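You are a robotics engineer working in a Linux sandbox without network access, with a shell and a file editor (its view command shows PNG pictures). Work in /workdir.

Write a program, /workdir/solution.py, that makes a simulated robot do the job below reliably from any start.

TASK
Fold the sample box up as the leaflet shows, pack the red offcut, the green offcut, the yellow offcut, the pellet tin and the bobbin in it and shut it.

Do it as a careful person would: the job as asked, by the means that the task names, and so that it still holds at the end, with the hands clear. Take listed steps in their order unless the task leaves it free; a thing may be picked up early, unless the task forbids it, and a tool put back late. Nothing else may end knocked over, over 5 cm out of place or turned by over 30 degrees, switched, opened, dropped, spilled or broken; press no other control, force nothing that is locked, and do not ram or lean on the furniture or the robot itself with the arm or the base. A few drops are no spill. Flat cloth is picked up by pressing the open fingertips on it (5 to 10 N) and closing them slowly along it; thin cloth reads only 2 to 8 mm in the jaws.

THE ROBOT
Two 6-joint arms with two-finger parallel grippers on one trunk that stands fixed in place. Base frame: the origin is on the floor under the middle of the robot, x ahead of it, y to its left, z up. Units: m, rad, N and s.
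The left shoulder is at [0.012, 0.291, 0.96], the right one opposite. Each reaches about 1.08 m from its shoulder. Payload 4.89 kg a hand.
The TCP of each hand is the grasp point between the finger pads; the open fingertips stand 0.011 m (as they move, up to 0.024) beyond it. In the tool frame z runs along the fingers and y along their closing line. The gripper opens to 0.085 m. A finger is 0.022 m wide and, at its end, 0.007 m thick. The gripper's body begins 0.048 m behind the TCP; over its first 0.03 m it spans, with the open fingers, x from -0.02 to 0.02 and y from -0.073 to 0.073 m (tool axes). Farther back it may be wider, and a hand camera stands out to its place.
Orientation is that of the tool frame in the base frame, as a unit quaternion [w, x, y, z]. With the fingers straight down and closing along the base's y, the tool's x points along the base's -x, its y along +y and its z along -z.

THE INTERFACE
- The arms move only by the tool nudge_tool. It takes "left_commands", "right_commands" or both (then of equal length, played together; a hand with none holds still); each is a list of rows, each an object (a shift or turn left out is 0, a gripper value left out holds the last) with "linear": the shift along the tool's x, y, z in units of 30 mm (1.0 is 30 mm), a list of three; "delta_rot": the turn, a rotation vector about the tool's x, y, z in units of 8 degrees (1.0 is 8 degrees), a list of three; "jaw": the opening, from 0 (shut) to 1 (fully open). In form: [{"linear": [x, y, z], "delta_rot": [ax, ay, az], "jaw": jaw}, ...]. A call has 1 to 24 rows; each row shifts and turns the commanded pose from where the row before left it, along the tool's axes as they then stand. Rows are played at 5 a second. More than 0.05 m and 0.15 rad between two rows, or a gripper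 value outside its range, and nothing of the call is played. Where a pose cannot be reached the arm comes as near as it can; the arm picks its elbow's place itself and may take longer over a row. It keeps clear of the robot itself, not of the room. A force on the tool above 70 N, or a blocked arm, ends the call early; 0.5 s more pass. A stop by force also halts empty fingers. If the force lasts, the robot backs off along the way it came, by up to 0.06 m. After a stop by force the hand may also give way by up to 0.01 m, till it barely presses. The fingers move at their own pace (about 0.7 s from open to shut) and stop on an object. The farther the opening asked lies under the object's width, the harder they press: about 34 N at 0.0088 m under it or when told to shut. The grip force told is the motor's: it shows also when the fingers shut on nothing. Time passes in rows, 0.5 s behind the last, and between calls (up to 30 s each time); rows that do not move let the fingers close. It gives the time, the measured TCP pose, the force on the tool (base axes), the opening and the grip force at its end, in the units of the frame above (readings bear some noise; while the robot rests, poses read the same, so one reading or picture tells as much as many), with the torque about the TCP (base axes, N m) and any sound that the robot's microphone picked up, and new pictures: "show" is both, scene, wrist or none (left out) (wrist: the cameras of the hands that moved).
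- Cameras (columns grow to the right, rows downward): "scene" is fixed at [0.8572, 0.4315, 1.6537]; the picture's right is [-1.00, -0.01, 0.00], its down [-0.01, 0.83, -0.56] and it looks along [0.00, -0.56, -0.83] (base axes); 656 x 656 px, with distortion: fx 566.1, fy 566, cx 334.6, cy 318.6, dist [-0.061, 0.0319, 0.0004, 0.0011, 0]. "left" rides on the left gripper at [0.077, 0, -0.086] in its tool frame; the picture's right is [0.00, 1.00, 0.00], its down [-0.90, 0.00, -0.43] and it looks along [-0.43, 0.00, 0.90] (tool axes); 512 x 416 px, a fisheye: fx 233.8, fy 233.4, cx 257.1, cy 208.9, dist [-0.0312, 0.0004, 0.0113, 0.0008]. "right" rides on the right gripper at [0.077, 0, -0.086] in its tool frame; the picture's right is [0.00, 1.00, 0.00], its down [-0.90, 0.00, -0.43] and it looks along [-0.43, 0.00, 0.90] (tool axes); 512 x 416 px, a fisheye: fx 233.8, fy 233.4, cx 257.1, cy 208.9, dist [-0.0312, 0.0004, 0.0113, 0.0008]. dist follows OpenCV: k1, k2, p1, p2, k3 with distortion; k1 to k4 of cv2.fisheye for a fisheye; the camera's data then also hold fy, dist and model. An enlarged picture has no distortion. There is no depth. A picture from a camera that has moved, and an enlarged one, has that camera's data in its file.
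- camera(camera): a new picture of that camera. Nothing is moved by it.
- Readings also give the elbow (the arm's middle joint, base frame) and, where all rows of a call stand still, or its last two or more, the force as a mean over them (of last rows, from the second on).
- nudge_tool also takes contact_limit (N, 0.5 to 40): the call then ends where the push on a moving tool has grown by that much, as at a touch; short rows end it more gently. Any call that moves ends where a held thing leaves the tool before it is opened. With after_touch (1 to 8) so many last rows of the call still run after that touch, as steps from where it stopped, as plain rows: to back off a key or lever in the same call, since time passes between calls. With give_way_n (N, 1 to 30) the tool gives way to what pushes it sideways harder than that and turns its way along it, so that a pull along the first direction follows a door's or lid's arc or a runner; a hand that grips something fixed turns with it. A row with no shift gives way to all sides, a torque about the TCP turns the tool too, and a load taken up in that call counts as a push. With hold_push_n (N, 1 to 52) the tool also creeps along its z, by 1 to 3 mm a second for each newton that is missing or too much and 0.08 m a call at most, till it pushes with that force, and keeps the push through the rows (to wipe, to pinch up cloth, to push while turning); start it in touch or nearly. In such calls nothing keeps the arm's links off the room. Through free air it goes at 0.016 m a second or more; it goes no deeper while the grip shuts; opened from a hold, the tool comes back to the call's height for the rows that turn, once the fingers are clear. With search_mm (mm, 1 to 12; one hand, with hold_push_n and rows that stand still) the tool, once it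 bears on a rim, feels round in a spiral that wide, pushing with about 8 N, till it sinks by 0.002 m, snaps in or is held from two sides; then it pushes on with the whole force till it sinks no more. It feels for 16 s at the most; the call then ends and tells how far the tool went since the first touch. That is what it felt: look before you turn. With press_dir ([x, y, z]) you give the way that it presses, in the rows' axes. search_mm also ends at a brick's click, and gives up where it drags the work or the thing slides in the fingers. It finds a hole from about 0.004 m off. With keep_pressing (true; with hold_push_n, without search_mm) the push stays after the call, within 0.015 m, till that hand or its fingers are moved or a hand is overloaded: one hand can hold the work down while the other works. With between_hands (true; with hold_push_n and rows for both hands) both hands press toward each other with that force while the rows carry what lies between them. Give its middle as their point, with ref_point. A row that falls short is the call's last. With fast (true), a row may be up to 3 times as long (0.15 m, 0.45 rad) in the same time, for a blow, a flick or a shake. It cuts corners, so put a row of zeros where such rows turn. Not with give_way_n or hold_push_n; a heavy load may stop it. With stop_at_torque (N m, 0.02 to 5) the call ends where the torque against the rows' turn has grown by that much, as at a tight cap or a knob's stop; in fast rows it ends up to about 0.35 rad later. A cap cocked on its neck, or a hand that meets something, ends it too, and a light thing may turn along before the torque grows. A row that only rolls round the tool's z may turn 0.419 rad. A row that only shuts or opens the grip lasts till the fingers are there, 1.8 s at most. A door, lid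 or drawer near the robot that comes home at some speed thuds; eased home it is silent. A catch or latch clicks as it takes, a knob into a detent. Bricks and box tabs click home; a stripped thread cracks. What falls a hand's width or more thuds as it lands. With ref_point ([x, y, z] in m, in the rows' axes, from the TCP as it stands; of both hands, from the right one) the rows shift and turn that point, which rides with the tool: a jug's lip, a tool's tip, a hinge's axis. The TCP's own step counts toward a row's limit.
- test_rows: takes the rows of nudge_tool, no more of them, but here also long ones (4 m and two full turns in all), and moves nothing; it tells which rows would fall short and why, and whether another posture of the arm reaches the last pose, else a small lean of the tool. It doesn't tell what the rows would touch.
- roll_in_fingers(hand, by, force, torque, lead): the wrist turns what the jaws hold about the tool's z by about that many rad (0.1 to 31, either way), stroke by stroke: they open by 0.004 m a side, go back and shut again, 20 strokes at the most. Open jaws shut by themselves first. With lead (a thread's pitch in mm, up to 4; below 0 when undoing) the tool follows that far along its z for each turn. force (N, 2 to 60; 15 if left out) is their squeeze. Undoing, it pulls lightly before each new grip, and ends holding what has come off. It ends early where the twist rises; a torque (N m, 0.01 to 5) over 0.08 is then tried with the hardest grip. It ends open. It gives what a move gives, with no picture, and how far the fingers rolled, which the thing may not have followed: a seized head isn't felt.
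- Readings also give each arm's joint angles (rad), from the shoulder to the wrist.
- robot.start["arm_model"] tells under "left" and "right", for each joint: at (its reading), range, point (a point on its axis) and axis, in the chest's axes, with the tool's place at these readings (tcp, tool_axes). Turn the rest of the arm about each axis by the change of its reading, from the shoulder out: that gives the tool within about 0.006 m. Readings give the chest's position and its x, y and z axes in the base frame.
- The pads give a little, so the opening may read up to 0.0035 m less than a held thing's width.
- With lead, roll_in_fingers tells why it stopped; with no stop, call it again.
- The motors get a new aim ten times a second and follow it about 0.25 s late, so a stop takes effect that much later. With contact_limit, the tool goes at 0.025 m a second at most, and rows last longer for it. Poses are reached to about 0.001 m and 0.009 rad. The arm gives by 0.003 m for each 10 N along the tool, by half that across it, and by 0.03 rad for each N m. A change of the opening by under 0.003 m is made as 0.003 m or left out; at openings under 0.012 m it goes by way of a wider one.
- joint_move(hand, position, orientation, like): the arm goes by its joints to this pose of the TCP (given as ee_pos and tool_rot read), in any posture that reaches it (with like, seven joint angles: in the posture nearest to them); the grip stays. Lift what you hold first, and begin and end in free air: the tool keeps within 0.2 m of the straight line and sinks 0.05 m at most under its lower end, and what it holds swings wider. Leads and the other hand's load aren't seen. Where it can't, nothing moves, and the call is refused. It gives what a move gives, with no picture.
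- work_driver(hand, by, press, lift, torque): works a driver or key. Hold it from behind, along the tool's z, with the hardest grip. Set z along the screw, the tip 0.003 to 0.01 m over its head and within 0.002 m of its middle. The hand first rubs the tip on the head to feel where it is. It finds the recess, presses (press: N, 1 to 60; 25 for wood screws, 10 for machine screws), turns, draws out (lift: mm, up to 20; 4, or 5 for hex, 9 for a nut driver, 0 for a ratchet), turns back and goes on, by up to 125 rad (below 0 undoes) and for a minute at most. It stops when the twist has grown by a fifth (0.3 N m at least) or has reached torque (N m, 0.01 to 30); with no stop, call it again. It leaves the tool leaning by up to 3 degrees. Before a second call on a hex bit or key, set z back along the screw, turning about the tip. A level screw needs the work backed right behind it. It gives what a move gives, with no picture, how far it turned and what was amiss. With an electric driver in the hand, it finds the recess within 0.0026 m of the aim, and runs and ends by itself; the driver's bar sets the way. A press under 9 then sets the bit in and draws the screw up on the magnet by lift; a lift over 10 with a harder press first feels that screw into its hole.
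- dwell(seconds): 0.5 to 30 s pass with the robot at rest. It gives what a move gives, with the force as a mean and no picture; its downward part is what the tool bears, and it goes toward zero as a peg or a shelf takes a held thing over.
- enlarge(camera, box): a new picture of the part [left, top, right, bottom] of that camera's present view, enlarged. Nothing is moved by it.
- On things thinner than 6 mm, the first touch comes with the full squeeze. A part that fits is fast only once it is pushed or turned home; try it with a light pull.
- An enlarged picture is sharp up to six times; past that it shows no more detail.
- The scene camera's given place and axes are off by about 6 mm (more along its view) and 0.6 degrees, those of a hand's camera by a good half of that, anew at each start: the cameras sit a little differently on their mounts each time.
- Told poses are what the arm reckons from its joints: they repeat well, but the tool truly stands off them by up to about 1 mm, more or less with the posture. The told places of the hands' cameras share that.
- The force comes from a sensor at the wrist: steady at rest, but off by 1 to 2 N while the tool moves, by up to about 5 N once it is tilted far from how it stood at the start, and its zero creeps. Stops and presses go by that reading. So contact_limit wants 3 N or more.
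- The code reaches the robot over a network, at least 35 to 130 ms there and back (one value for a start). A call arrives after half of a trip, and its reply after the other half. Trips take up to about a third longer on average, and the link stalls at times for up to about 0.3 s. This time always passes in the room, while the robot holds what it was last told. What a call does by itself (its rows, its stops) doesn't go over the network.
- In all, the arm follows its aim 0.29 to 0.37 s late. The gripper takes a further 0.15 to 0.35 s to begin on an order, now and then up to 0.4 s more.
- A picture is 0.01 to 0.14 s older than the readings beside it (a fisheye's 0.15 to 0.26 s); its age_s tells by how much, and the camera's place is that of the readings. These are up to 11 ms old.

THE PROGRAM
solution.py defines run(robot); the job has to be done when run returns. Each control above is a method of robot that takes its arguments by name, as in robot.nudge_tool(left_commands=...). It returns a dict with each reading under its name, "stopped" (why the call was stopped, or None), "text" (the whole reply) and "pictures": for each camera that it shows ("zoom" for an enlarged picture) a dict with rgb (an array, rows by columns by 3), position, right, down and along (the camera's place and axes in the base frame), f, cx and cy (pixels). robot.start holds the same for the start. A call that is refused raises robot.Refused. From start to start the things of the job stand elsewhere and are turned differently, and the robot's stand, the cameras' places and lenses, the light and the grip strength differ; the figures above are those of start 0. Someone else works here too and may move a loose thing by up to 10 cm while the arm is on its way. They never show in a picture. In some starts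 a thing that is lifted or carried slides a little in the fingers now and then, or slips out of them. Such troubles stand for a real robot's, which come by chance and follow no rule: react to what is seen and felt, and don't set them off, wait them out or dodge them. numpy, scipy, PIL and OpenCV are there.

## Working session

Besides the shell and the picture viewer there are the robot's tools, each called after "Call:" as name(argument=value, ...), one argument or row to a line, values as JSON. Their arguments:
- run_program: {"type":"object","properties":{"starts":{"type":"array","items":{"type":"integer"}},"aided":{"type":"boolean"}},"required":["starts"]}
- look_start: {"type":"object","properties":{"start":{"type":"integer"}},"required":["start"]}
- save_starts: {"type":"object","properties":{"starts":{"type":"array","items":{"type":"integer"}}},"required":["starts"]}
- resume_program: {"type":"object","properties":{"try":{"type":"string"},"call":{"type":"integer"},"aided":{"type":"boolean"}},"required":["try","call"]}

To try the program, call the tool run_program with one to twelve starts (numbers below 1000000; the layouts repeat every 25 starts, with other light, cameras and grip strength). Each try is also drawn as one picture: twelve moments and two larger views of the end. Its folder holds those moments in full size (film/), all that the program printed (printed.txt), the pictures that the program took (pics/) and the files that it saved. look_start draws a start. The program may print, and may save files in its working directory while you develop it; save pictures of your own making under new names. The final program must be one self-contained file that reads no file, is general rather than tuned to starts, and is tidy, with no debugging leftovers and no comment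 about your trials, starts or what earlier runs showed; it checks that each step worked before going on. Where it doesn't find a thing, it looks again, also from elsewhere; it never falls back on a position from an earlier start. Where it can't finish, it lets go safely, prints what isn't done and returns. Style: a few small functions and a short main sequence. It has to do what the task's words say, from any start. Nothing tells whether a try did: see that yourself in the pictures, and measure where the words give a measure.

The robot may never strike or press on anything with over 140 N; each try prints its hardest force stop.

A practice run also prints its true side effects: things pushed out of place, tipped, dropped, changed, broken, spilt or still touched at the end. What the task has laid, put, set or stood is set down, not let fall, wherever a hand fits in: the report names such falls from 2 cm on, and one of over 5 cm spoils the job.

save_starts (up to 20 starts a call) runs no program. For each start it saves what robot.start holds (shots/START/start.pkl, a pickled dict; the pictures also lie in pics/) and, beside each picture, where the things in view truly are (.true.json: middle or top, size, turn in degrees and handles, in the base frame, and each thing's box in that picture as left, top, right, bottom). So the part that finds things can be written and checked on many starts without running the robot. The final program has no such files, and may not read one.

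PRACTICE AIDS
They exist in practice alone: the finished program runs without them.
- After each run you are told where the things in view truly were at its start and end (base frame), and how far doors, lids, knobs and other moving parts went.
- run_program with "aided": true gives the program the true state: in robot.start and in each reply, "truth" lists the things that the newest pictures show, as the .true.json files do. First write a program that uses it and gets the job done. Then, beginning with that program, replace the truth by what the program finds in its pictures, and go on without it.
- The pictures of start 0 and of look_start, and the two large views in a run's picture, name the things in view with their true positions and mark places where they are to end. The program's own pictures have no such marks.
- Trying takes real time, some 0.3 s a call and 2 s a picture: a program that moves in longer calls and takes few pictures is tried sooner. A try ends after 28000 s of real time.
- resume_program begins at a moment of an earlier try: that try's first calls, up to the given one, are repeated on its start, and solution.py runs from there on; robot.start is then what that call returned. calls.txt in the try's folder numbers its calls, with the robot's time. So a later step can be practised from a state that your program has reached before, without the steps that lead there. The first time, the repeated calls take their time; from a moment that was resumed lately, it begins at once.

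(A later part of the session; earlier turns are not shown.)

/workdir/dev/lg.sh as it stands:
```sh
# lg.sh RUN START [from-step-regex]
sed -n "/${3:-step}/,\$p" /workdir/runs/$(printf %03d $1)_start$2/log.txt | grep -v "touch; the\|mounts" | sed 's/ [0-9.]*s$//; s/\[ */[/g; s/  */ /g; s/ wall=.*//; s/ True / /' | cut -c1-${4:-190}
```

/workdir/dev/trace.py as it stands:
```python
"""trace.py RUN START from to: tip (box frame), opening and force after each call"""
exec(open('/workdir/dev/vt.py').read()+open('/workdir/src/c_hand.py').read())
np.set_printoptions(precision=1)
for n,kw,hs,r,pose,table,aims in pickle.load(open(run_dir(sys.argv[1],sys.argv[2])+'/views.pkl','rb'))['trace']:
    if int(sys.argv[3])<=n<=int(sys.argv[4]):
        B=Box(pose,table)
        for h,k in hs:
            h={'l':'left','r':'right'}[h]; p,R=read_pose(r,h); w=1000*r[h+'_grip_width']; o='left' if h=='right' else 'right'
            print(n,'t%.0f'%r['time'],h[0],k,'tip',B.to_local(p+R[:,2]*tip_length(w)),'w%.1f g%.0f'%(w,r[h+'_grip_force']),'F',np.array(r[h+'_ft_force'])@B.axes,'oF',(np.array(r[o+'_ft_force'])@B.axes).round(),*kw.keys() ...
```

Call:
run_program(
  starts=[0,1,2,3,4,5],
  aided=true,
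)

```text
start 0: the program ran to its end; ended at 666 s after 302 calls; force stops 0; side effects: none; picture: runs/068_start0/film.png
truly, at the start (base frame, m): sample box middle [0.822, -0.17, 0.741], turned 11.0 degrees; red offcut middle [0.888, -0.499, 0.752], turned -105.0 degrees; sample box inside top [0.822, -0.168, 0.743], turned 11.0 degrees; green offcut middle [0.738, -0.536, 0.752], turned 127.0 degrees; yellow offcut middle [0.955, -0.389, 0.752], turned -10.0 degrees; pellet tin middle [1.047, -0.397, 0.755], turned 80.0 degrees; bobbin middle [0.948, 0.23, 0.755], turned 84.0 degrees; sample box left lid wing middle [0.677, 0.015, 0.741], turned to 0.0 degrees (shut 90.0, open 0.0); sample box lid flap middle [0.762, 0.128, 0.741], turned to 0.0 degrees (shut 90.0, open 0.0); sample box left back ear middle [0.688, -0.089, 0.741], turned to 0.0 degrees (shut 90.0, open 0.0); sample box lid middle [0.781, 0.033, 0.741], turned to -0.0 degrees (shut 90.0, open 0.0); sample box left front ear middle [0.73, -0.298, 0.741], turned to -0.0 degrees (shut 90.0, open 0.0); sample box back wall middle [0.801, -0.066, 0.741], turned to -0.0 degrees (shut 90.0, open 0.0); sample box left side middle [0.708, -0.193, 0.741], turned to 0.0 degrees (shut 90.0, open 0.0); sample box right lid wing middle [0.884, 0.057, 0.741], turned to 0.0 degrees (shut 90.0, open 0.0)
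truly, at the end (base frame, m): sample box middle [0.77, -0.044, 0.741], turned 0.0 degrees; red offcut middle [0.746, 0.0, 0.755], turned -179.0 degrees; sample box inside top [0.77, -0.042, 0.743], turned 0.0 degrees; green offcut middle [0.745, -0.037, 0.755], turned -179.0 degrees; yellow offcut middle [0.745, -0.08, 0.755], turned -1.0 degrees; pellet tin middle [0.821, -0.076, 0.758], turned 75.0 degrees; bobbin middle [0.948, 0.23, 0.755], turned 84.0 degrees; sample box right lid wing middle [0.854, 0.132, 0.831], turned to 99.2 degrees (shut 90.0, open 0.0); sample box lid flap middle [0.77, 0.203, 0.878], turned to 55.6 degrees (shut 90.0, open 0.0); sample box lid middle [0.77, 0.14, 0.814], turned to -1.8 degrees (shut 90.0, open 0.0); sample box right back ear middle [0.835, 0.031, 0.766], turned to 96.7 degrees (shut 90.0, open 0.0); sample box wall top middle [0.77, -0.123, 0.791], turned to 89.7 degrees (shut 90.0, open 0.0); sample box left lid wing middle [0.685, 0.132, 0.831], turned to 95.0 degrees (shut 90.0, open 0.0); sample box front wall middle [0.77, -0.126, 0.766], turned to 89.4 degrees (shut 90.0, open 0.0); sample box back wall middle [0.77, 0.057, 0.756], turned to 36.4 degrees (shut 90.0, open 0.0); sample box inner wall middle [0.77, -0.119, 0.766], turned to 89.5 degrees (shut 90.0, open 0.0)
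truly, parts that move: sample box left lid wing turns from 90 (shut) to 0 (open) degrees: 0 at the start, 0 to 172 on the way, 95 at the end; sample box lid flap turns from 90 (shut) to 0 (open) degrees: 0 at the start, 0 to 100.5 on the way, 55.6 at the end; sample box left back ear turns from 90 (shut) to 0 (open) degrees: 0 at the start, -6.2 to 172.1 on the way, 96.7 at the end; sample box lid turns from 90 (shut) to 0 (open) degrees: -0 at the start, -4 to 0.2 on the way, -1.8 at the end; sample box left front ear turns from 90 (shut) to 0 (open) degrees: -0 at the start, -6.2 to 155.8 on the way, 89.6 at the end; sample box back wall turns from 90 (shut) to 0 (open) degrees: -0 at the start, -0.2 to 36.7 on the way, 36.4 at the end; sample box left side turns from 90 (shut) to 0 (open) degrees: 0 at the start, 0 to 137.6 on the way, 89.2 at the end; sample box right lid wing turns from 90 (shut) to 0 (open) degrees: 0 at the start, 0 to 172 on the way, 99.2 at the end
packing the pellet tin: right hand stopped in row 3 (right hand): the held thing left the tool; the commanded pose is now the measured one
packing the bobbin: the left hand cannot reach its goal
packing the bobbin: the left hand cannot reach its goal
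packing the bobbin: the left hand cannot reach its goal
packing the bobbin: the left hand cannot reach its goal
packing the bobbin: the left hand cannot reach its goal
packing the bobbin: the left hand cannot reach its goal
Stopped, as packing the bobbin did not succeed. Not done: packing the things, shutting the box.
end step 21 t=666 wall=946

start 1: the program ran to its end; ended at 719 s after 329 calls; force stops 0; side effects: none; picture: runs/068_start1/film.png
truly, at the start (base frame, m): sample box middle [0.829, -0.008, 0.741], turned -3.0 degrees; red offcut middle [0.706, -0.338, 0.752], turned -75.0 degrees; sample box inside top [0.829, -0.006, 0.743], turned -3.0 degrees; green offcut middle [0.985, -0.192, 0.752], turned -164.0 degrees; yellow offcut middle [1.027, -0.373, 0.752], turned 110.0 degrees; pellet tin middle [0.928, -0.323, 0.755], turned 16.0 degrees; bobbin middle [0.738, 0.343, 0.755], turned 169.0 degrees; sample box left front ear middle [0.707, -0.108, 0.741], turned to -0.0 degrees (shut 90.0, open 0.0); sample box left back ear middle [0.72, 0.104, 0.741], turned to 0.0 degrees (shut 90.0, open 0.0); sample box left lid wing middle [0.736, 0.208, 0.741], turned to 0.0 degrees (shut 90.0, open 0.0); sample box inner wall middle [0.82, -0.169, 0.741], turned to 0.0 degrees (shut 90.0, open 0.0); sample box wall top middle [0.821, -0.142, 0.741], turned to -0.0 degrees (shut 90.0, open 0.0); sample box front wall middle [0.823, -0.114, 0.741], turned to -0.0 degrees (shut 90.0, open 0.0); sample box left side middle [0.713, -0.001, 0.741], turned to 0.0 degrees (shut 90.0, open 0.0); sample box lid middle [0.841, 0.199, 0.741], turned to 0.0 degrees (shut 90.0, open 0.0); sample box back wall middle [0.835, 0.098, 0.741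], turned to -0.0 degrees (shut 90.0, open 0.0)
truly, at the end (base frame, m): sample box middle [0.752, -0.041, 0.741], turned 0.0 degrees; red offcut middle [0.727, 0.003, 0.755], turned -1.0 degrees; sample box inside top [0.752, -0.04, 0.743], turned 0.0 degrees; green offcut middle [0.727, -0.037, 0.755], turned -180.0 degrees; yellow offcut middle [0.727, -0.081, 0.755], turned 179.0 degrees; pellet tin middle [0.803, -0.073, 0.758], turned 16.0 degrees; bobbin middle [0.805, -0.008, 0.758], turned 170.0 degrees; sample box wall top middle [0.751, -0.12, 0.791], turned to 89.1 degrees (shut 90.0, open 0.0); sample box front wall middle [0.751, -0.123, 0.766], turned to 89.4 degrees (shut 90.0, open 0.0); sample box inner wall middle [0.752, -0.116, 0.767], turned to 90.1 degrees (shut 90.0, open 0.0); sample box lid flap middle [0.752, -0.112, 0.766], turned to 85.9 degrees (shut 90.0, open 0.0); sample box lid middle [0.752, -0.034, 0.788], turned to 93.8 degrees (shut 90.0, open 0.0); sample box left lid wing middle [0.667, -0.036, 0.77], turned to 95.9 degrees (shut 90.0, open 0.0); sample box left side middle [0.66, -0.041, 0.766], turned to 89.5 degrees (shut 90.0, open 0.0); sample box right lid wing middle [0.836, -0.037, 0.77], turned to 98.8 degrees (shut 90.0, open 0.0); sample box right side middle [0.844, -0.042, 0.766], turned to 89.5 degrees (shut 90.0, open 0.0)
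truly, parts that move: sample box left front ear turns from 90 (shut) to 0 (open) degrees: -0 at the start, -5.9 to 158 on the way, 89.6 at the end; sample box left back ear turns from 90 (shut) to 0 (open) degrees: 0 at the start, -5.8 to 172 on the way, 90.1 at the end; sample box left lid wing turns from 90 (shut) to 0 (open) degrees: 0 at the start, 0 to 172 on the way, 95.9 at the end; sample box inner wall turns from 90 (shut) to 0 (open) degrees: 0 at the start, 0 to 108.9 on the way, 90.1 at the end; sample box wall top turns from 90 (shut) to 0 (open) degrees: -0 at the start, -0 to 97.7 on the way, 89.1 at the end; sample box front wall turns from 90 (shut) to 0 (open) degrees: -0 at the start, -0.1 to 90.5 on the way, 89.4 at the end; sample box left side turns from 90 (shut) to 0 (open) degrees: 0 at the start, 0 to 137.4 on the way, 89.5 at the end; sample box lid turns from 90 (shut) to 0 (open) degrees: 0 at the start, -0.5 to 93.8 on the way, 93.8 at the end
packing the bobbin: the bobbin is not in the fingers
The box is folded, packed and shut.
end step 22 t=719 wall=1035

start 2: the program ran to its end; ended at 682 s after 315 calls; force stops 0; side effects: none; picture: runs/068_start2/film.png
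truly, at the start (base frame, m): sample box middle [0.788, 0.026, 0.741], turned -15.0 degrees; red offcut middle [0.945, -0.212, 0.752], turned -83.0 degrees; sample box inside top [0.789, 0.027, 0.743], turned -15.0 degrees; green offcut middle [1.026, -0.245, 0.752], turned -93.0 degrees; yellow offcut middle [0.676, -0.388, 0.752], turned -93.0 degrees; pellet tin middle [0.754, -0.354, 0.755], turned 151.0 degrees; bobbin middle [0.743, 0.525, 0.755], turned 64.0 degrees; sample box inner wall middle [0.746, -0.13, 0.741], turned to 0.0 degrees (shut 90.0, open 0.0); sample box left back ear middle [0.704, 0.158, 0.741], turned to 0.0 degrees (shut 90.0, open 0.0); sample box left side middle [0.676, 0.056, 0.741], turned to 0.0 degrees (shut 90.0, open 0.0); sample box wall top middle [0.753, -0.104, 0.741], turned to -0.0 degrees (shut 90.0, open 0.0); sample box left front ear middle [0.648, -0.047, 0.741], turned to -0.0 degrees (shut 90.0, open 0.0); sample box front wall middle [0.76, -0.077, 0.741], turned to -0.0 degrees (shut 90.0, open 0.0); sample box left lid wing middle [0.742, 0.257, 0.741], turned to 0.0 degrees (shut 90.0, open 0.0); sample box back wall middle [0.816, 0.128, 0.741], turned to -0.0 degrees (shut 90.0, open 0.0); sample box right front ear middle [0.872, -0.109, 0.741], turned to -0.0 degrees (shut 90.0, open 0.0)
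truly, at the end (base frame, m): sample box middle [0.7, 0.038, 0.741], turned -1.0 degrees; red offcut middle [0.677, 0.082, 0.755], turned -1.0 degrees; sample box inside top [0.7, 0.04, 0.743], turned -1.0 degrees; green offcut middle [0.676, 0.048, 0.755], turned 180.0 degrees; yellow offcut middle [0.676, 0.003, 0.755], turned 179.0 degrees; pellet tin middle [0.751, 0.007, 0.758], turned 151.0 degrees; bobbin middle [0.754, 0.07, 0.758], turned 64.0 degrees; sample box wall top middle [0.699, -0.04, 0.791], turned to 88.7 degrees (shut 90.0, open 0.0); sample box front wall middle [0.699, -0.044, 0.766], turned to 89.4 degrees (shut 90.0, open 0.0); sample box inner wall middle [0.699, -0.036, 0.767], turned to 90.4 degrees (shut 90.0, open 0.0); sample box lid flap middle [0.699, -0.032, 0.767], turned to 86.5 degrees (shut 90.0, open 0.0); sample box lid middle [0.7, 0.045, 0.789], turned to 93.3 degrees (shut 90.0, open 0.0); sample box left lid wing middle [0.615, 0.044, 0.77], turned to 95.6 degrees (shut 90.0, open 0.0); sample box left side middle [0.608, 0.04, 0.766], turned to 89.4 degrees (shut 90.0, open 0.0); sample box right lid wing middle [0.784, 0.041, 0.77], turned to 98.9 degrees (shut 90.0, open 0.0); sample box right side middle [0.792, 0.037, 0.766], turned to 89.4 degrees (shut 90.0, open 0.0)
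truly, parts that move: sample box inner wall turns from 90 (shut) to 0 (open) degrees: 0 at the start, 0 to 108.6 on the way, 90.4 at the end; sample box left back ear turns from 90 (shut) to 0 (open) degrees: 0 at the start, -7.6 to 172.1 on the way, 92.8 at the end; sample box left side turns from 90 (shut) to 0 (open) degrees: 0 at the start, 0 to 138.3 on the way, 89.4 at the end; sample box wall top turns from 90 (shut) to 0 (open) degrees: -0 at the start, -0 to 97.7 on the way, 88.7 at the end; sample box left front ear turns from 90 (shut) to 0 (open) degrees: -0 at the start, -7.7 to 158.4 on the way, 89.6 at the end; sample box front wall turns from 90 (shut) to 0 (open) degrees: -0 at the start, -0.1 to 90.5 on the way, 89.4 at the end; sample box left lid wing turns from 90 (shut) to 0 (open) degrees: 0 at the start, 0 to 172 on the way, 95.6 at the end; sample box back wall turns from 90 (shut) to 0 (open) degrees: -0 at the start, -0.2 to 90.7 on the way, 88.1 at the end
The box is folded, packed and shut.
end step 22 t=682 wall=995

start 3: the program ran to its end; ended at 676 s after 307 calls; force stops 0; side effects: none; picture: runs/068_start3/film.png
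truly, at the start (base frame, m): sample box middle [0.793, -0.043, 0.741], turned 27.0 degrees; red offcut middle [0.864, -0.269, 0.752], turned -174.0 degrees; sample box inside top [0.792, -0.042, 0.743], turned 27.0 degrees; green offcut middle [0.747, -0.351, 0.752], turned 155.0 degrees; yellow offcut middle [1.002, -0.229, 0.752], turned 126.0 degrees; pellet tin middle [0.971, -0.328, 0.755], turned -123.0 degrees; bobbin middle [0.832, 0.447, 0.755], turned 151.0 degrees; sample box left lid wing middle [0.604, 0.098, 0.741], turned to 0.0 degrees (shut 90.0, open 0.0); sample box left back ear middle [0.641, -0.001, 0.741], turned to 0.0 degrees (shut 90.0, open 0.0); sample box lid middle [0.7, 0.142, 0.741], turned to -0.0 degrees (shut 90.0, open 0.0); sample box lid flap middle [0.656, 0.228, 0.741], turned to 0.0 degrees (shut 90.0, open 0.0); sample box back wall middle [0.745, 0.052, 0.741], turned to -0.0 degrees (shut 90.0, open 0.0); sample box left side middle [0.689, -0.095, 0.741], turned to 0.0 degrees (shut 90.0, open 0.0); sample box right lid wing middle [0.793, 0.193, 0.741], turned to 0.0 degrees (shut 90.0, open 0.0); sample box left front ear middle [0.737, -0.191, 0.741], turned to -0.0 degrees (shut 90.0, open 0.0); sample box right back ear middle [0.849, 0.103, 0.741], turned to 0.0 degrees (shut 90.0, open 0.0)
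truly, at the end (base frame, m): sample box middle [0.768, -0.043, 0.741], turned 3.0 degrees; red offcut middle [0.741, 0.001, 0.755], turned -176.0 degrees; sample box inside top [0.768, -0.041, 0.743], turned 3.0 degrees; green offcut middle [0.743, -0.039, 0.755], turned -178.0 degrees; yellow offcut middle [0.745, -0.083, 0.755], turned -178.0 degrees; pellet tin middle [0.822, -0.07, 0.758], turned -122.0 degrees; bobbin middle [0.822, -0.006, 0.758], turned 151.0 degrees; sample box wall top middle [0.772, -0.121, 0.791], turned to 89.0 degrees (shut 90.0, open 0.0); sample box front wall middle [0.772, -0.124, 0.766], turned to 89.4 degrees (shut 90.0, open 0.0); sample box inner wall middle [0.772, -0.117, 0.767], turned to 90.1 degrees (shut 90.0, open 0.0); sample box lid flap middle [0.771, -0.113, 0.768], turned to 87.5 degrees (shut 90.0, open 0.0); sample box lid middle [0.768, -0.036, 0.789], turned to 92.4 degrees (shut 90.0, open 0.0); sample box left lid wing middle [0.683, -0.043, 0.771], turned to 95.5 degrees (shut 90.0, open 0.0); sample box left side middle [0.676, -0.047, 0.766], turned to 89.3 degrees (shut 90.0, open 0.0); sample box right lid wing middle [0.852, -0.035, 0.771], turned to 98.6 degrees (shut 90.0, open 0.0); sample box right side middle [0.86, -0.038, 0.766], turned to 89.3 degrees (shut 90.0, open 0.0)
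truly, parts that move: sample box left lid wing turns from 90 (shut) to 0 (open) degrees: 0 at the start, 0 to 172 on the way, 95.5 at the end; sample box left back ear turns from 90 (shut) to 0 (open) degrees: 0 at the start, -5.5 to 172.1 on the way, 96.5 at the end; sample box lid turns from 90 (shut) to 0 (open) degrees: -0 at the start, -3.1 to 92.4 on the way, 92.4 at the end; sample box lid flap turns from 90 (shut) to 0 (open) degrees: 0 at the start, 0 to 106.5 on the way, 87.5 at the end; sample box back wall turns from 90 (shut) to 0 (open) degrees: -0 at the start, -0.2 to 90.7 on the way, 88.5 at the end; sample box left side turns from 90 (shut) to 0 (open) degrees: 0 at the start, 0 to 137.2 on the way, 89.3 at the end; sample box right lid wing turns from 90 (shut) to 0 (open) degrees: 0 at the start, 0 to 172 on the way, 98.6 at the end; sample box left front ear turns from 90 (shut) to 0 (open) degrees: -0 at the start, -5.6 to 160.5 on the way, 89.6 at the end
The box is folded, packed and shut.
end step 22 t=676 wall=979

start 4: the program ran to its end; ended at 794 s after 362 calls; force stops 0; side effects: none; picture: runs/068_start4/film.png
truly, at the start (base frame, m): sample box middle [0.789, 0.086, 0.741], turned 14.0 degrees; red offcut middle [0.843, -0.242, 0.752], turned -67.0 degrees; sample box inside top [0.789, 0.087, 0.743], turned 14.0 degrees; green offcut middle [0.635, -0.114, 0.752], turned 84.0 degrees; yellow offcut middle [0.747, -0.262, 0.752], turned 76.0 degrees; pellet tin middle [0.945, -0.186, 0.755], turned 21.0 degrees; bobbin middle [0.752, 0.514, 0.755], turned -49.0 degrees; sample box left lid wing middle [0.634, 0.263, 0.741], turned to 0.0 degrees (shut 90.0, open 0.0); sample box lid middle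 [0.738, 0.286, 0.741], turned to 0.0 degrees (shut 90.0, open 0.0); sample box lid flap middle [0.714, 0.38, 0.741], turned to 0.0 degrees (shut 90.0, open 0.0); sample box left back ear middle [0.651, 0.159, 0.741], turned to 0.0 degrees (shut 90.0, open 0.0); sample box back wall middle [0.763, 0.189, 0.741], turned to -0.0 degrees (shut 90.0, open 0.0); sample box right lid wing middle [0.839, 0.316, 0.741], turned to 0.0 degrees (shut 90.0, open 0.0); sample box right back ear middle [0.875, 0.217, 0.741], turned to 0.0 degrees (shut 90.0, open 0.0); sample box left side middle [0.677, 0.057, 0.741], turned to 0.0 degrees (shut 90.0, open 0.0); sample box left front ear middle [0.704, -0.047, 0.741], turned to -0.0 degrees (shut 90.0, open 0.0)
truly, at the end (base frame, m): sample box middle [0.691, 0.018, 0.741], turned 5.0 degrees; sample box lid flap middle [0.697, -0.05, 0.81], turned to 89.0 degrees (shut 90.0, open 0.0); sample box wall top middle [0.697, -0.06, 0.791], turned to 90.0 degrees (shut 90.0, open 0.0); sample box front wall middle [0.698, -0.063, 0.766], turned to 89.4 degrees (shut 90.0, open 0.0); sample box inner wall middle [0.697, -0.056, 0.766], turned to 89.2 degrees (shut 90.0, open 0.0); sample box lid middle [0.69, 0.029, 0.81], turned to 79.2 degrees (shut 90.0, open 0.0); sample box left lid wing middle [0.606, 0.014, 0.793], turned to 96.0 degrees (shut 90.0, open 0.0); sample box left side middle [0.601, 0.011, 0.766], turned to 91.5 degrees (shut 90.0, open 0.0); sample box right side middle [0.782, 0.026, 0.766], turned to 91.5 degrees (shut 90.0, open 0.0); sample box back wall middle [0.684, 0.101, 0.766], turned to 86.0 degrees (shut 90.0, open 0.0)
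truly, parts that move: sample box left lid wing turns from 90 (shut) to 0 (open) degrees: 0 at the start, 0 to 172 on the way, 96 at the end; sample box lid turns from 90 (shut) to 0 (open) degrees: 0 at the start, -5 to 79.2 on the way, 79.2 at the end; sample box lid flap turns from 90 (shut) to 0 (open) degrees: 0 at the start, 0 to 114.6 on the way, 89 at the end; sample box left back ear turns from 90 (shut) to 0 (open) degrees: 0 at the start, -4.3 to 172.1 on the way, 89.5 at the end; sample box back wall turns from 90 (shut) to 0 (open) degrees: -0 at the start, -0.3 to 90.7 on the way, 86 at the end; sample box right lid wing turns from 90 (shut) to 0 (open) degrees: 0 at the start, 0 to 172 on the way, 94.5 at the end; sample box right back ear turns from 90 (shut) to 0 (open) degrees: 0 at the start, -1.2 to 172.1 on the way, 89.5 at the end; sample box left side turns from 90 (shut) to 0 (open) degrees: 0 at the start, 0 to 136.6 on the way, 91.5 at the end
shutting the lid: the lid does not stay shut
shutting the lid: the box is not seen well
shutting the lid: the lid does not stay shut
Stopped, as shutting the lid did not succeed. Not done: shutting the box.
end step 22 t=794 wall=1118

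start 5: the program ran to its end; ended at 669 s after 318 calls; force stops 0; side effects: none; picture: runs/068_start5/film.png
truly, at the start (base frame, m): sample box middle [0.796, -0.042, 0.741], turned 15.0 degrees; red offcut middle [0.629, -0.299, 0.752], turned -78.0 degrees; sample box inside top [0.795, -0.04, 0.743], turned 15.0 degrees; green offcut middle [0.846, -0.313, 0.752], turned 55.0 degrees; yellow offcut middle [0.978, -0.264, 0.752], turned -22.0 degrees; pellet tin middle [0.982, -0.388, 0.755], turned -44.0 degrees; bobbin middle [0.806, 0.379, 0.755], turned -71.0 degrees; sample box left lid wing middle [0.64, 0.135, 0.741], turned to 0.0 degrees (shut 90.0, open 0.0); sample box left back ear middle [0.657, 0.031, 0.741], turned to 0.0 degrees (shut 90.0, open 0.0); sample box lid middle [0.744, 0.159, 0.741], turned to 0.0 degrees (shut 90.0, open 0.0); sample box back wall middle [0.769, 0.061, 0.741], turned to -0.0 degrees (shut 90.0, open 0.0); sample box lid flap middle [0.72, 0.252, 0.741], turned to 0.0 degrees (shut 90.0, open 0.0); sample box left side middle [0.683, -0.071, 0.741], turned to 0.0 degrees (shut 90.0, open 0.0); sample box right lid wing middle [0.845, 0.188, 0.741], turned to 0.0 degrees (shut 90.0, open 0.0); sample box right back ear middle [0.881, 0.089, 0.741], turned to 0.0 degrees (shut 90.0, open 0.0); sample box left front ear middle [0.71, -0.175, 0.741], turned to -0.0 degrees (shut 90.0, open 0.0)
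truly, at the end (base frame, m): sample box middle [0.707, -0.031, 0.741], turned 2.0 degrees; red offcut middle [0.681, 0.013, 0.755], turned 3.0 degrees; sample box inside top [0.707, -0.03, 0.743], turned 2.0 degrees; green offcut middle [0.68, -0.026, 0.755], turned 3.0 degrees; yellow offcut middle [0.685, -0.069, 0.755], turned 2.0 degrees; pellet tin middle [0.76, -0.06, 0.758], turned -43.0 degrees; bobbin middle [0.759, 0.003, 0.758], turned -71.0 degrees; sample box wall top middle [0.71, -0.11, 0.791], turned to 90.0 degrees (shut 90.0, open 0.0); sample box front wall middle [0.71, -0.113, 0.766], turned to 89.4 degrees (shut 90.0, open 0.0); sample box inner wall middle [0.71, -0.106, 0.766], turned to 89.1 degrees (shut 90.0, open 0.0); sample box lid flap middle [0.71, -0.102, 0.765], turned to 85.7 degrees (shut 90.0, open 0.0); sample box lid middle [0.707, -0.025, 0.788], turned to 94.1 degrees (shut 90.0, open 0.0); sample box left lid wing middle [0.622, -0.031, 0.769], turned to 95.6 degrees (shut 90.0, open 0.0); sample box left side middle [0.615, -0.035, 0.766], turned to 89.5 degrees (shut 90.0, open 0.0); sample box right lid wing middle [0.791, -0.024, 0.769], turned to 98.6 degrees (shut 90.0, open 0.0); sample box right side middle [0.798, -0.028, 0.766], turned to 89.5 degrees (shut 90.0, open 0.0)
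truly, parts that move: sample box left lid wing turns from 90 (shut) to 0 (open) degrees: 0 at the start, 0 to 172 on the way, 95.6 at the end; sample box left back ear turns from 90 (shut) to 0 (open) degrees: 0 at the start, -4.5 to 172.1 on the way, 90.5 at the end; sample box lid turns from 90 (shut) to 0 (open) degrees: 0 at the start, -2.9 to 94.1 on the way, 94.1 at the end; sample box back wall turns from 90 (shut) to 0 (open) degrees: -0 at the start, -0.2 to 90.7 on the way, 87.8 at the end; sample box lid flap turns from 90 (shut) to 0 (open) degrees: 0 at the start, 0 to 107 on the way, 85.7 at the end; sample box left side turns from 90 (shut) to 0 (open) degrees: 0 at the start, 0 to 136.7 on the way, 89.5 at the end; sample box right lid wing turns from 90 (shut) to 0 (open) degrees: 0 at the start, 0 to 172 on the way, 98.6 at the end; sample box right back ear turns from 90 (shut) to 0 (open) degrees: 0 at the start, -6.3 to 172 on the way, 90.4 at the end
The box is folded, packed and shut.
end step 22 t=669 wall=962
```

```bash
cd /workdir; sh dev/lg.sh 68 0 "step 19" 200 | head -30; echo; sh dev/lg.sh 68 4 "step 1 " 200 | grep -v "grasp\|offcut 0\|offcut 1\." 
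```

```text
== step 19 packing the pellet tin call 263 t=592
 grasp right head -0 lean 16 roll 0 open 64 depth 4.0
 pellet tin 0.92 [1048.6 -396.4 739.8] 0 err [1.6 0.6] 
 grasp right head -0 lean 24 roll 0 open 64 depth 4.0
 grasp right head -0 lean 0 roll 0 open 64 depth 4.0
 pellet tin 0.91 [867.8 -412.3 739.8] 0 err [0.8 0.7] 
 grasp right head -0 lean 0 roll 0 open 64 depth 4.0
 [279] stop: stopped in row 3 (right hand): the held thing left the tool; the commanded pose is now the
packing the pellet tin: right hand stopped in row 3 (right hand): the held thing left the tool; the commanded pose is now the measured one
 grasp right head -0 lean 0 roll 0 open 64 depth 4.0
 pellet tin 0.90 [867.6 -411.8 739.8] 0 err [0.6 0.2] 
 grasp right head -0 lean 0 roll 0 open 64 depth 4.0
 [289] look r [770. -44.2 -0.5] err [-0.3 -0. -0.4] mis 0.000 (126, 0.76) bw=34 flap=49/56 nbe=98/97 nw=94 fbe=98 fw=97
 [295] look r [770.5 -43.9 -0.4] err [0.2 0.2 -0.3] mis 0.000 (131, 0.89) bw=34 flap=49/56 nbe=98/97 nw=94 fbe=98/97 fw=97
 red offcut 1.00 [745.6 1.8 742.8] 0 err [-0.4 1.8] -1
 green offcut 1.00 [744.9 -35.6 742.8] 0 err [-0.1 1.4] -1
 yellow offcut 1.00 [744.5 -79.3 742.8] -1 err [-0.5 0.7] 0
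 pellet tin 0.94 [821.7 -75.4 742.8] 0 err [0.7 0.6] 
== step 20 packing the bobbin call 295 t=652
 grasp left head 345 lean 0 roll 0 open 66 depth 4.0
 [297] >> left hand out of reach, approached as far as the arm can: row 10 (row 10: joint 3 at its end (1 is at the shoulder); short by 0.007 m and 0.035 rad)
packing the bobbin: the left hand cannot reach its goal
 grasp left head 345 lean 0 roll 0 open 66 depth 4.0
 [298] >> left hand out of reach, approached as far as the arm can: row 1 (row 1: joint 3 at its end (1 is at the shoulder); short by 0.006 m and 0.017 rad)
packing the bobbin: the left hand cannot reach its goal
 grasp left head 345 lean 0 roll 0 open 66 depth 4.0
 [299] >> left hand out of reach, approached as far as the arm can: row 2 (row 2: joint 3 at its end (1 is at the shoulder); short by 0.006 m and 0.017 rad)
packing the bobbin: the left hand cannot reach its goal
 grasp left head 345 lean 0 roll 0 open 66 depth 4.0
 [300] >> left hand out of reach, approached as far as the arm can: row 2 (row 2: joint 3 at its end (1 is at the shoulder); short by 0.005 m and 0.017 rad)

== step 1 finding the box and the things call 0 t=0
 [3] look l [781.8 81.4 14.3] err [-7.4 -4.3 -0.1] mis 0.000 (217, 0.9) 
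 pellet tin 0.51 [940. -195.8 740. ] 0 err [-5. -9.8] 
 pellet tin 0.93 [937.8 -186.3 740. ] 0 err [-7.2 -0.3] 
 bobbin 0.95 [745. 513.5 740. ] 0 err [-7. -0.5] 
 bobbin 0.83 [743.7 502.3 740. ] 0 err [-8.3 -11.7] 
 [6] look l False [781.8 81.4 14.3] err [-7.6 -4.5 -0.2] mis 0.001 (113, 0.58) 
== step 2 making room call 22 t=39
 [35] look r [790.1 86.5 14.5] err [0.5 0.7 0.1] mis 0.000 (188, 0.99) 
 [43] look r [716.6 48.9 6.2] err [0.6 0.8 -0.1] mis 0.001 (148, 0.98) 
 [51] look r [704.3 43.8 3.4] err [0.3 0.5 -0. ] mis 0.000 (151, 0.99) 
 [59] look r [697.9 41.2 1.8] err [0.4 0.6 -0.1] mis 0.000 (152, 0.98) 
== step 3 raising the near side call 59 t=120
 [62] look r [697.9 41.2 1.8] err [0.4 0.5 -0.1] mis 0.000 (135, 0.99) 
 [67] look l [697.8 41.1 1.8] err [0.2 0.4 -0. ] mis 0.000 (155, 0.97) ns=0/0
 [77] look l [702.5 41.2 1. ] err [-0.2 0.7 0. ] mis 0.000 (146, 0.95) ns=80/78
== step 4 raising the far side call 77 t=161
 [79] look l [702.7 41.3 1. ] err [0.1 0.8 -0. ] mis 0.000 (144, 0.95) ns=80/78 fs=0/0
 [89] look l [700.8 41.4 1.5] err [-0.4 0.7 -0.1] mis 0.000 (137, 0.93) ns=80/78 fs=77/77
== step 5 turning in the far back ear call 89 t=188
 [91] look l [700.4 40.9 1.5] err [-0.8 0.2 -0.1] mis 0.000 (141, 0.93) ns=80/78 fs=77/77 fbe=0/-1
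 [100] look l [700.6 41.3 1.5] err [-0.6 0.7 -0.1] mis 0.000 (152, 0.94) ns=80/78 fs=77/77 fbe=97/98
== step 6 turning in the near back ear call 100 t=212
 [100] look l [700.6 41.3 1.5] err [-0.6 0.7 -0.1] mis 0.000 (153, 0.94) ns=80/78 nbe=0/-1 fs=77/77 fbe=96/98
 [109] look l [700.8 41.1 1.5] err [-0.4 0.4 -0. ] mis 0.000 (158, 0.93) ns=81/78 nbe=97/97 fs=77/77 fbe=96/97
== step 7 turning in the far front ear call 109 t=235
 [109] look l [700.8 41.1 1.5] err [-0.4 0.4 -0. ] mis 0.000 (158, 0.93) ns=81/78 nbe=96/97 fs=77/77 fbe=96/97
 [116] look r [701.3 41.2 1.5] err [0.3 0.7 0.1] mis 0.000 (122, 0.98) ns=80/78 nbe=97/97 fs=78/77 ffe=0/-1 fbe=97/97
 [125] look r [701.9 41.3 1.4] err [0.6 0.7 -0.1] mis 0.000 (128, 0.96) ns=80/78 nbe=97/97 fs=78/77 ffe=88/88 fbe=98/97
== step 8 turning in the near front ear call 125 t=273
 [125] look r [701.9 41.3 1.4] err [0.6 0.7 -0.1] mis 0.000 (129, 0.98) ns=79/78 nfe=0/-1 nbe=98/97 fs=78/77 ffe=88/88 fbe=99/97
 [134] look r [702.3 41.3 1.4] err [0.5 0.7 -0. ] mis 0.000 (137, 0.97) ns=79/79 nfe=88/89 nbe=98/97 fs=78/77 ffe=88/88 fbe=100/97
== step 9 raising the front wall call 134 t=294
 [138] look l [701.7 40.9 1.3] err [-0. 0.2 0. ] mis 0.000 (175, 0.99) ns=80/79 nfe=88/89 nbe=98/97 fs=78/77 ffe=89/88 fbe=100/97
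 [143] look r [702.7 41.2 1.3] err [0.4 0.5 0.1] mis 0.000 (121, 0.96) fw=0/0 ns=81/79 nfe=88/89 nbe=98/97 fs=78/77 ffe=89/88 fbe=100/97
 [153] look r [704.3 42.9 1.1] err [0.4 0.8 -0.1] mis 0.000 (119, 0.98) fw=43/45 wt=21/18 iw=5/4 ns=80/79 nfe=88/89 nbe=98/97 fs=78/77 ffe=88 fbe=101/97
== step 10 rolling in the front wall call 153 t=343
 [157] look l [703.6 41.7 1.2] err [0.1 -0.4 0.1] mis 0.001 (155, 0.95) fw=42/44 wt=22 iw=0/4 ns=80/79 nfe=88/89 nbe=97/97 fs=78/77 ffe=90/88 fbe=101/97
 [162] look r [704. 43.5 1. ] err [0.4 1.4 -0.2] mis 0.000 (104, 0.95) fw=43/44 wt=23/18 iw=0/4 ns=92/92 nfe=87/89 nbe=97/97 fs=92/92 ffe=89 fbe=101/97
 [167] stop: stopped in row 3 (left hand): the held thing left the tool; the commanded pose is now the 
 [169] stop: stopped in row 10 (right hand): the held thing left the tool; the commanded pose is now th
== step 11 latching the front wall call 173 t=386
 [176] >> heard: click, click
 [179] look r [704.5 42. 1.4] err [0.7 0.4 0. ] mis 0.000 (121, 0.96) nbe=97/97 fbe=101/97
== step 12 folding the near wing call 179 t=397
 [179] look r [704.5 42. 1.4] err [0.7 0.4 0. ] mis 0.000 (121, 0.96) nbe=98/97 fbe=102/97
 [184] look l [704.9 42.3 1.6] err [1. 0.5 0.3] mis 0.000 (125, 0.91) nbe=97/97 nw=0/0 fbe=101/97
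 [195] look l [706.4 42.5 0.9] err [0.7 0.7 0.2] mis 0.002 (114, 0.81) nbe=97/97 nw=108/99 fbe=101/97
== step 13 folding the far wing call 195 t=434
 [197] look l [706.5 42.8 0.9] err [0.8 1. 0.1] mis 0.003 (115, 0.87) nbe=97/97 nw=108/99 fbe=101/97 fw=0/0
 [208] look l [706.4 42.6 1.3] err [0.6 0.4 0.3] mis 0.000 (152, 0.95) nbe=96/97 nw=99/99 fbe=101/97 fw=98/99
== step 14 folding the flap call 208 t=463
 [210] look l [706.2 42.6 1.1] err [0.5 0.3 0.1] mis 0.000 (149, 0.96) flap=0/0 nbe=96/97 nw=98/99 fbe=101/97 fw=99/99
 [221] look l [707.1 40.5 1.2] err [1. -1.7 0.1] mis 0.000 (139, 0.93) flap=53/57 nbe=96/97 nw=98/99 fbe=100/97 fw=99/99
== step 15 raising the back wall call 221 t=494
 [224] look r [705.5 41.7 1.3] err [0.3 0.2 0.1] mis 0.000 (139, 0.93) flap=53/57 nbe=96 nw=98/99 fbe=100 fw=97
 [229] look l [706.3 39.8 1.3] err [0.9 -1.6 0.3] mis 0.000 (155, 0.9) bw=0 flap=51 nbe=96/96 nw=98 fbe=100/97 fw=98
 [238] look l [707. 40.7 1.2] err [0.4 -0.4 0.1] mis 0.000 (143, 0.9) bw=35 flap=55/57 nbe=95 nw=94/96 fbe=99 fw=97
== step 16 packing the red offcut call 238 t=530
 [248] look r [706.5 41.1 0.8] err [-0.1 -0.1 -0.3] mis 0.000 (168, 0.86) bw=34/36 flap=53/57 nbe=96/96 nw=94 fbe=98/97 fw=96
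 [254] look r [706.3 41. 0.8] err [-0.3 -0.1 -0.4] mis 0.000 (144, 0.91) bw=34 flap=53/57 nbe=96/96 nw=94 fbe=97/97 fw=97
== step 17 packing the green offcut call 254 t=561
 [262] look r [706.6 41.1 0.8] err [0. -0.1 -0.3] mis 0.000 (167, 0.87) bw=34 flap=51/57 nbe=96/96 nw=94 fbe=97/97 fw=97
 [268] look r [706.3 40.9 0.8] err [-0.3 -0.2 -0.3] mis 0.000 (137, 0.9) bw=34 flap=51/57 nbe=96/96 nw=94 fbe=97/97 fw=98
== step 18 packing the yellow offcut call 268 t=587
 [276] look r [706.5 41.1 0.8] err [-0.1 -0.1 -0.3] mis 0.003 (160, 0.85) bw=34/36 flap=50/57 nbe=96/96 nw=94 fbe=97/97 fw=98
 [282] look r [706. 38.5 0.9] err [-0.4 -0.4 -0.3] mis 0.000 (140, 0.89) bw=34 flap=50/57 nbe=96/96 nw=94 fbe=96/97 fw=98
== step 19 packing the pellet tin call 282 t=613
 pellet tin 0.91 [945.4 -185.3 739.7] 0 err [0.4 0.7] 
 [290] look r [706.7 38.9 1. ] err [0.5 0.1 -0.2] mis 0.000 (145, 0.78) bw=34/36 flap=50/57 nbe=96/96 nw=94 fbe=96/97 fw=98
 [296] look r [706.2 38.2 1. ] err [-0.1 -0.7 -0.2] mis 0.000 (137, 0.9) bw=34 flap=51/57 nbe=96/96 nw=93 fbe=97/97 fw=98
 pellet tin 0.91 [759.9 9.5 742.7] 0 err [0.9 -0.5] 
== step 20 packing the bobbin call 296 t=639
 bobbin 0.91 [750.5 514.5 739.7] 0 err [-1.5 0.5] 
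 [305] look l [706.3 38.4 1. ] err [-0. -0.5 -0.2] mis 0.000 (152, 0.79) bw=34 flap=50 nbe=96/96 nw=93 fbe=97/97 fw=97
 [311] look l [706.6 38.6 1.2] err [0.2 -0.3 -0. ] mis 0.000 (134, 0.88) bw=34 flap=50 nbe=96/96 nw=94 fbe=97/95 fw=98
 pellet tin 0.90 [760.4 8.4 742.7] 0 err [1.4 0.4] 
 bobbin 0.96 [758.7 71.7 742.7] 0 err [0.7 0.7] 
== step 21 shutting the lid call 311 t=671
 [313] look l [706.7 38. 1.3] err [0.5 -0.9 0.1] mis 0.000 (171, 0.9) bw=34/36 lid=0/-2 flap=54/57 nbe=96/96 nw=94/96 fbe=96/95 fw=98/99
 [326] look r [690.1 45.6 4.3] err [1.1 0.6 -0.1] mis 0.012 (86, 0.91) bw=0 lid=0/43 flap=88/60 nbe=96 nw=94 fbe=96 fw=98
shutting the lid: the lid does not stay shut
 [329] look l [688. 66.9 4.4] err [-1. 21.7 0.1] mis 0.001 (95, 0.75) bw=77/45 lid=12/44 flap=88/60 nbe=96/94 nw=94/96 fbe=96/93 fw=97/99
 [342] look r False [688. 66.9 4.4] err [-3. 50.6 -0.4] mis 0.504 (14, 0.88) bw=89 lid=91 flap=88/64 nbe=96 nw=94/98 fbe=96 fw=97
 [344] look r False [688. 66.9 4.4] err [-3.1 50.7 -0.4] mis 0.576 (3, 1.0) bw=89 lid=91/45 flap=88/64 nbe=96 nw=94/98 fbe=96 fw=97
 [346] look r False [688. 66.9 4.4] err [-3.1 50.7 -0.4] mis 0.635 (103, 0.77) bw=89 lid=91/45 flap=88/64 nbe=96 nw=94/98 fbe=96 fw=97/98
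shutting the lid: the box is not seen well
 [349] look l [686.6 22.9 4.6] err [-4.4 6.5 -0.2] mis 0.000 (85, 0.98) bw=57/51 lid=36/45 flap=88/64 nbe=96/97 nw=94/98 fbe=96/97 fw=97/98
 [362] look r [691.4 18.9 4.6] err [0.3 0.7 -0.2] mis 0.000 (141, 0.93) bw=86 lid=79/79 flap=88/89 nbe=96 nw=94/96 fbe=96 fw=97/94
shutting the lid: the lid does not stay shut
Stopped, as shutting the lid did not succeed. Not done: shutting the box.
== step 22 clearing the hands call 362 t=794
end step 22 t=794
```

```bash
cd /workdir; for s in 4 1 3; do c=$(grep "step 21" runs/068_start$s/log.txt | head -1 | sed 's/.*call \([0-9]*\).*/\1/'); python3 dev/trace.py 68 $s $((c+3)) $((c+14)); echo; done; python3 dev/trace.py 68 4 350 361; for s in 1 2 3 5; do sh dev/lg.sh 68 $s "step 21" | grep look; done
```

```text
314 t680 l 17 tip [ -0.4 318.5  69.9] w85.1 g0 F [ 0.4 -0.8  0.8] oF [-1.  1.  0.] 
315 t686 l 24 tip [  1.4  74.5 119.3] w85.1 g0 F [-1.2 -0.1  2. ] oF [-1.  1.  0.] 
316 t688 l 8 tip [ 1.5 65.1 60.3] w85.1 g1 F [ 0.3 -0.9  3.5] oF [-1.  1.  0.] 
317 t690 l 4 tip [ 2.2 46.5 67.1] w85.1 g0 F [-0.6  1.5  0.4] oF [-1.  1.  0.] 
318 t693 r 8 tip [   0.8 -116.1  117.5] w0.0 g33 F [-0.6  0.   0.4] oF [-1.  1.  1.] 
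319 t697 r 12 tip [ -0.  -76.5  83.3] w0.0 g30 F [ 0.7 -2.5  1.4] oF [-1.  2. -0.] 
320 t700 r 13 tip [ -0.3 -76.7  54.6] w0.0 g30 F [ 0.1 -2.5  0.9] oF [-1.  2.  2.] 
320 t700 l 13 tip [ 1.7 42.7 60.3] w85.6 g1 F [-1.2  2.2  1.9] oF [ 0. -3.  1.] 
321 t703 r 9 tip [  -0.1 -131.1  106.8] w0.0 g32 F [-0.8  0.4  1. ] oF [0. 1. 1.] 
322 t704 l 16 tip [ 2.  43.  61.5] w85.6 g1 F [0.1 1.3 1.8] oF [-0.  0.  1.] contact_limit STOP
323 t706 l 4 tip [  1.6  43.  160.5] w85.1 g0 F [-0.3 -0.7 -0.2] oF [-0.  0.  1.] 
324 t709 l 13 tip [-58.9 309.9 199.1] w85.1 g0 F [-0.2 -0.2  0.4] oF [-0.  0.  1.] 
325 t711 r 3 tip [  -9.8 -129.6  159.9] w84.9 g0 F [-0.6  0.2  0.1] oF [-0.  0.  0.] 

317 t688 l 17 tip [ -0.3 320.8  67.9] w85.2 g0 F [-0.1  0.9  0.8] oF [-0.  0. -1.] 
318 t694 l 24 tip [  0.1  74.8 119.3] w85.2 g0 F [0.5 2.  2.1] oF [-0.  0. -1.] 
319 t696 l 8 tip [ 0.4 64.9 60.4] w85.2 g0 F [0.8 0.7 3. ] oF [ 0.  0. -1.] 
320 t698 l 4 tip [ 0.8 46.9 67.4] w85.2 g0 F [0.5 1.6 1. ] oF [-0. -0. -1.] 
321 t700 r 8 tip [   0.2 -115.7  117.5] w0.0 g17 F [-0.3  0.2  0. ] oF [0. 1. 1.] 
322 t703 r 12 tip [ -0.5 -76.   83.4] w0.0 g11 F [-0.7 -2.5  0.1] oF [1. 3. 1.] 
323 t706 r 13 tip [ -0.7 -76.4  55.2] w0.0 g11 F [ 0.1 -2.1 -0.9] oF [0. 2. 3.] 
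323 t706 l 13 tip [ 0.8 43.5 61. ] w85.6 g0 F [0.1 2.1 3.1] oF [ 0. -2. -1.] 
324 t709 r 9 tip [  -0.6 -130.9  107.3] w0.0 g17 F [-0.1  1.5 -1. ] oF [0. 2. 3.] 
325 t713 l 16 tip [ 0.7 40.7 49.8] w85.2 g0 F [-0.5  0.1  2.8] oF [-0.  1. -1.] contact_limit 
326 t714 l 4 tip [  0.7  40.8 148. ] w85.2 g0 F [ 0.8  0.2 -0.2] oF [-0.  1. -2.] 
327 t718 l 13 tip [-61.  310.2 200.6] w85.2 g0 F [0.9 0.  0. ] oF [-1.  1. -1.] 
328 t719 r 3 tip [ -10.5 -129.8  159.9] w85.2 g0 F [ 0.2  0.  -1.5] oF [ 1. -0. -0.] 

295 t644 l 17 tip [ -0.3 317.3  72.9] w85.1 g0 F [1.4 0.  0.9] oF [-0.  1.  0.] 
296 t649 l 24 tip [  0.6  73.9 117.2] w85.1 g0 F [1.7 0.7 2.6] oF [-0.  0.  0.] 
297 t652 l 8 tip [ 0.  64.4 59.2] w85.1 g1 F [ 1.2 -0.1  3.2] oF [-0.  1.  0.] 
298 t653 l 4 tip [ 0.7 45.8 65.6] w85.1 g0 F [1.8 2.1 1.8] oF [-0.  0.  0.] 
299 t656 r 8 tip [  -0.1 -115.8  117.7] w0.0 g23 F [-0.2  0.7  0.6] oF [1. 1. 2.] 
300 t659 r 12 tip [ -0.2 -76.4  83.7] w0.0 g21 F [ 1.6 -2.1  1.3] oF [1. 3. 1.] 
301 t662 r 13 tip [ -0.3 -76.2  54.7] w0.0 g21 F [ 0.9 -1.6  0.6] oF [-0.  2.  3.] 
301 t662 l 13 tip [ 0.9 43.2 58.5] w85.7 g2 F [-0.2  2.3  3.2] oF [ 1. -2.  1.] 
302 t665 r 9 tip [  -0.1 -130.7  107. ] w0.0 g23 F [-0.3  0.9 -0.1] oF [0. 2. 3.] 
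303 t669 l 16 tip [ 0.6 40.2 48.1] w85.1 g1 F [0.8 0.1 3.3] oF [-0.  1.  0.] contact_limit 
304 t670 l 4 tip [  0.3  40.3 145.9] w85.1 g0 F [ 0.3 -0.4 -0.3] oF [-0.  1.  0.] 
305 t674 l 13 tip [-60.3 309.3 201.6] w85.1 g0 F [ 0.8 -0.6 -0.1] oF [-0.  1.  0.] 
306 t676 r 3 tip [  -9.9 -131.2  159.1] w85.1 g0 F [0.  0.3 0. ] oF [ 1. -1.  0.] 

350 t764 l 17 tip [ -0.4 202.8 154. ] w85.1 g0 F [-0.5 -0.9  1.5] oF [-1.  1.  0.] 
351 t770 l 24 tip [  2.   66.6 100.9] w86.0 g1 F [-0.6  6.6 20.4] oF [-1.  1.  0.] 
352 t772 l 7 tip [ 4.5 69.2 85.4] w86.7 g4 F [-4.4 14.2 52.2] oF [-1.  1. -0.] 
353 t774 l 4 tip [ 0.1 46.8 65.2] w85.1 g0 F [0.4 0.1 1. ] oF [-0.  1. -0.] 
354 t776 r 7 tip [  -0.6 -114.9  117.8] w0.0 g32 F [-0.4  0.   0.7] oF [ 0. -0.  1.] 
355 t779 r 12 tip [  0.6 -77.   83.9] w0.0 g30 F [-1.  -1.8  1.4] oF [-0. -0.  0.] 
356 t783 r 13 tip [  0.3 -76.8  55.6] w0.0 g30 F [-0.7 -1.9  1.2] oF [-1.  1.  3.] 
356 t783 l 13 tip [ 0.3 43.6 58.9] w85.1 g0 F [-0.7  1.   3. ] oF [-1. -2.  1.] 
357 t785 r 9 tip [   0.4 -131.1  107. ] w0.0 g32 F [-0.2 -0.1  1.1] oF [-1.  1.  2.] 
358 t787 l 16 tip [ 0.7 41.3 61.3] w85.6 g0 F [-0.7  0.6  2.1] oF [-0.  0.  1.] contact_limit STOP
359 t789 l 4 tip [  0.1  41.6 160.4] w85.1 g0 F [-0.1 -0.1 -1. ] oF [-0.  0.  2.] 
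360 t792 l 13 tip [-59.2 308.9 198.8] w85.1 g0 F [-0.6 -0.9 -0.6] oF [-0.  0.  1.] 
361 t794 r 3 tip [  -9.9 -130.6  160. ] w85.1 g0 F [-0.2  0.7  0. ] oF [-0. -1. -0.] 
 [316] look l [751.9 -39.2 -0.7] err [0.2 0.4 -0.4] mis 0.022 (166, 0.88) bw=33/36 lid=0/-0 flap=54/55 nbe=95/97 nw=94/96 fbe=96/93 fw=97/99
 [329] look r [752.3 -39.7 -0.5] err [0.8 1.5 -0.3] mis 0.000 (137, 0.94) bw=88 lid=108/94 flap=88/86 nbe=95 nw=94/96 fbe=96 fw=97
 [302] look l [700.5 39.5 -1.1] err [0.2 -0.7 0.1] mis 0.000 (175, 0.92) bw=33/35 lid=0/-1 flap=54/56 nbe=95/97 nw=94/96 fbe=98/96 fw=97/99
 [315] look r [700.8 38.9 -0.9] err [0.5 0.6 0.1] mis 0.000 (130, 0.91) bw=86 lid=108/93 flap=88/86 nbe=95 nw=94/96 fbe=98 fw=97
 [294] look l [768.8 -41.5 2.7] err [1.1 -1.2 -0.1] mis 0.000 (200, 0.88) bw=35/36 lid=0/-2 flap=55/57 nbe=94/96 nw=94/96 fbe=94/94 fw=97/99
 [307] look r [768.7 -41.2 2.9] err [0.6 1.5 0.2] mis 0.000 (158, 0.93) bw=88 lid=97/92 flap=88/88 nbe=94 nw=94/96 fbe=94 fw=97
 [305] look l [707.2 -29.2 2.1] err [0.5 0.2 0. ] mis 0.001 (191, 0.91) bw=32/35 lid=0/-2 flap=51/54 nbe=92/96 nw=94/96 fbe=95/96 fw=97/99
 [318] look r [705.7 -30.1 2.5] err [-1. 1.2 0.2] mis 0.000 (136, 0.95) bw=87 lid=108/94 flap=88/86 nbe=92 nw=94/96 fbe=95 fw=97
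```

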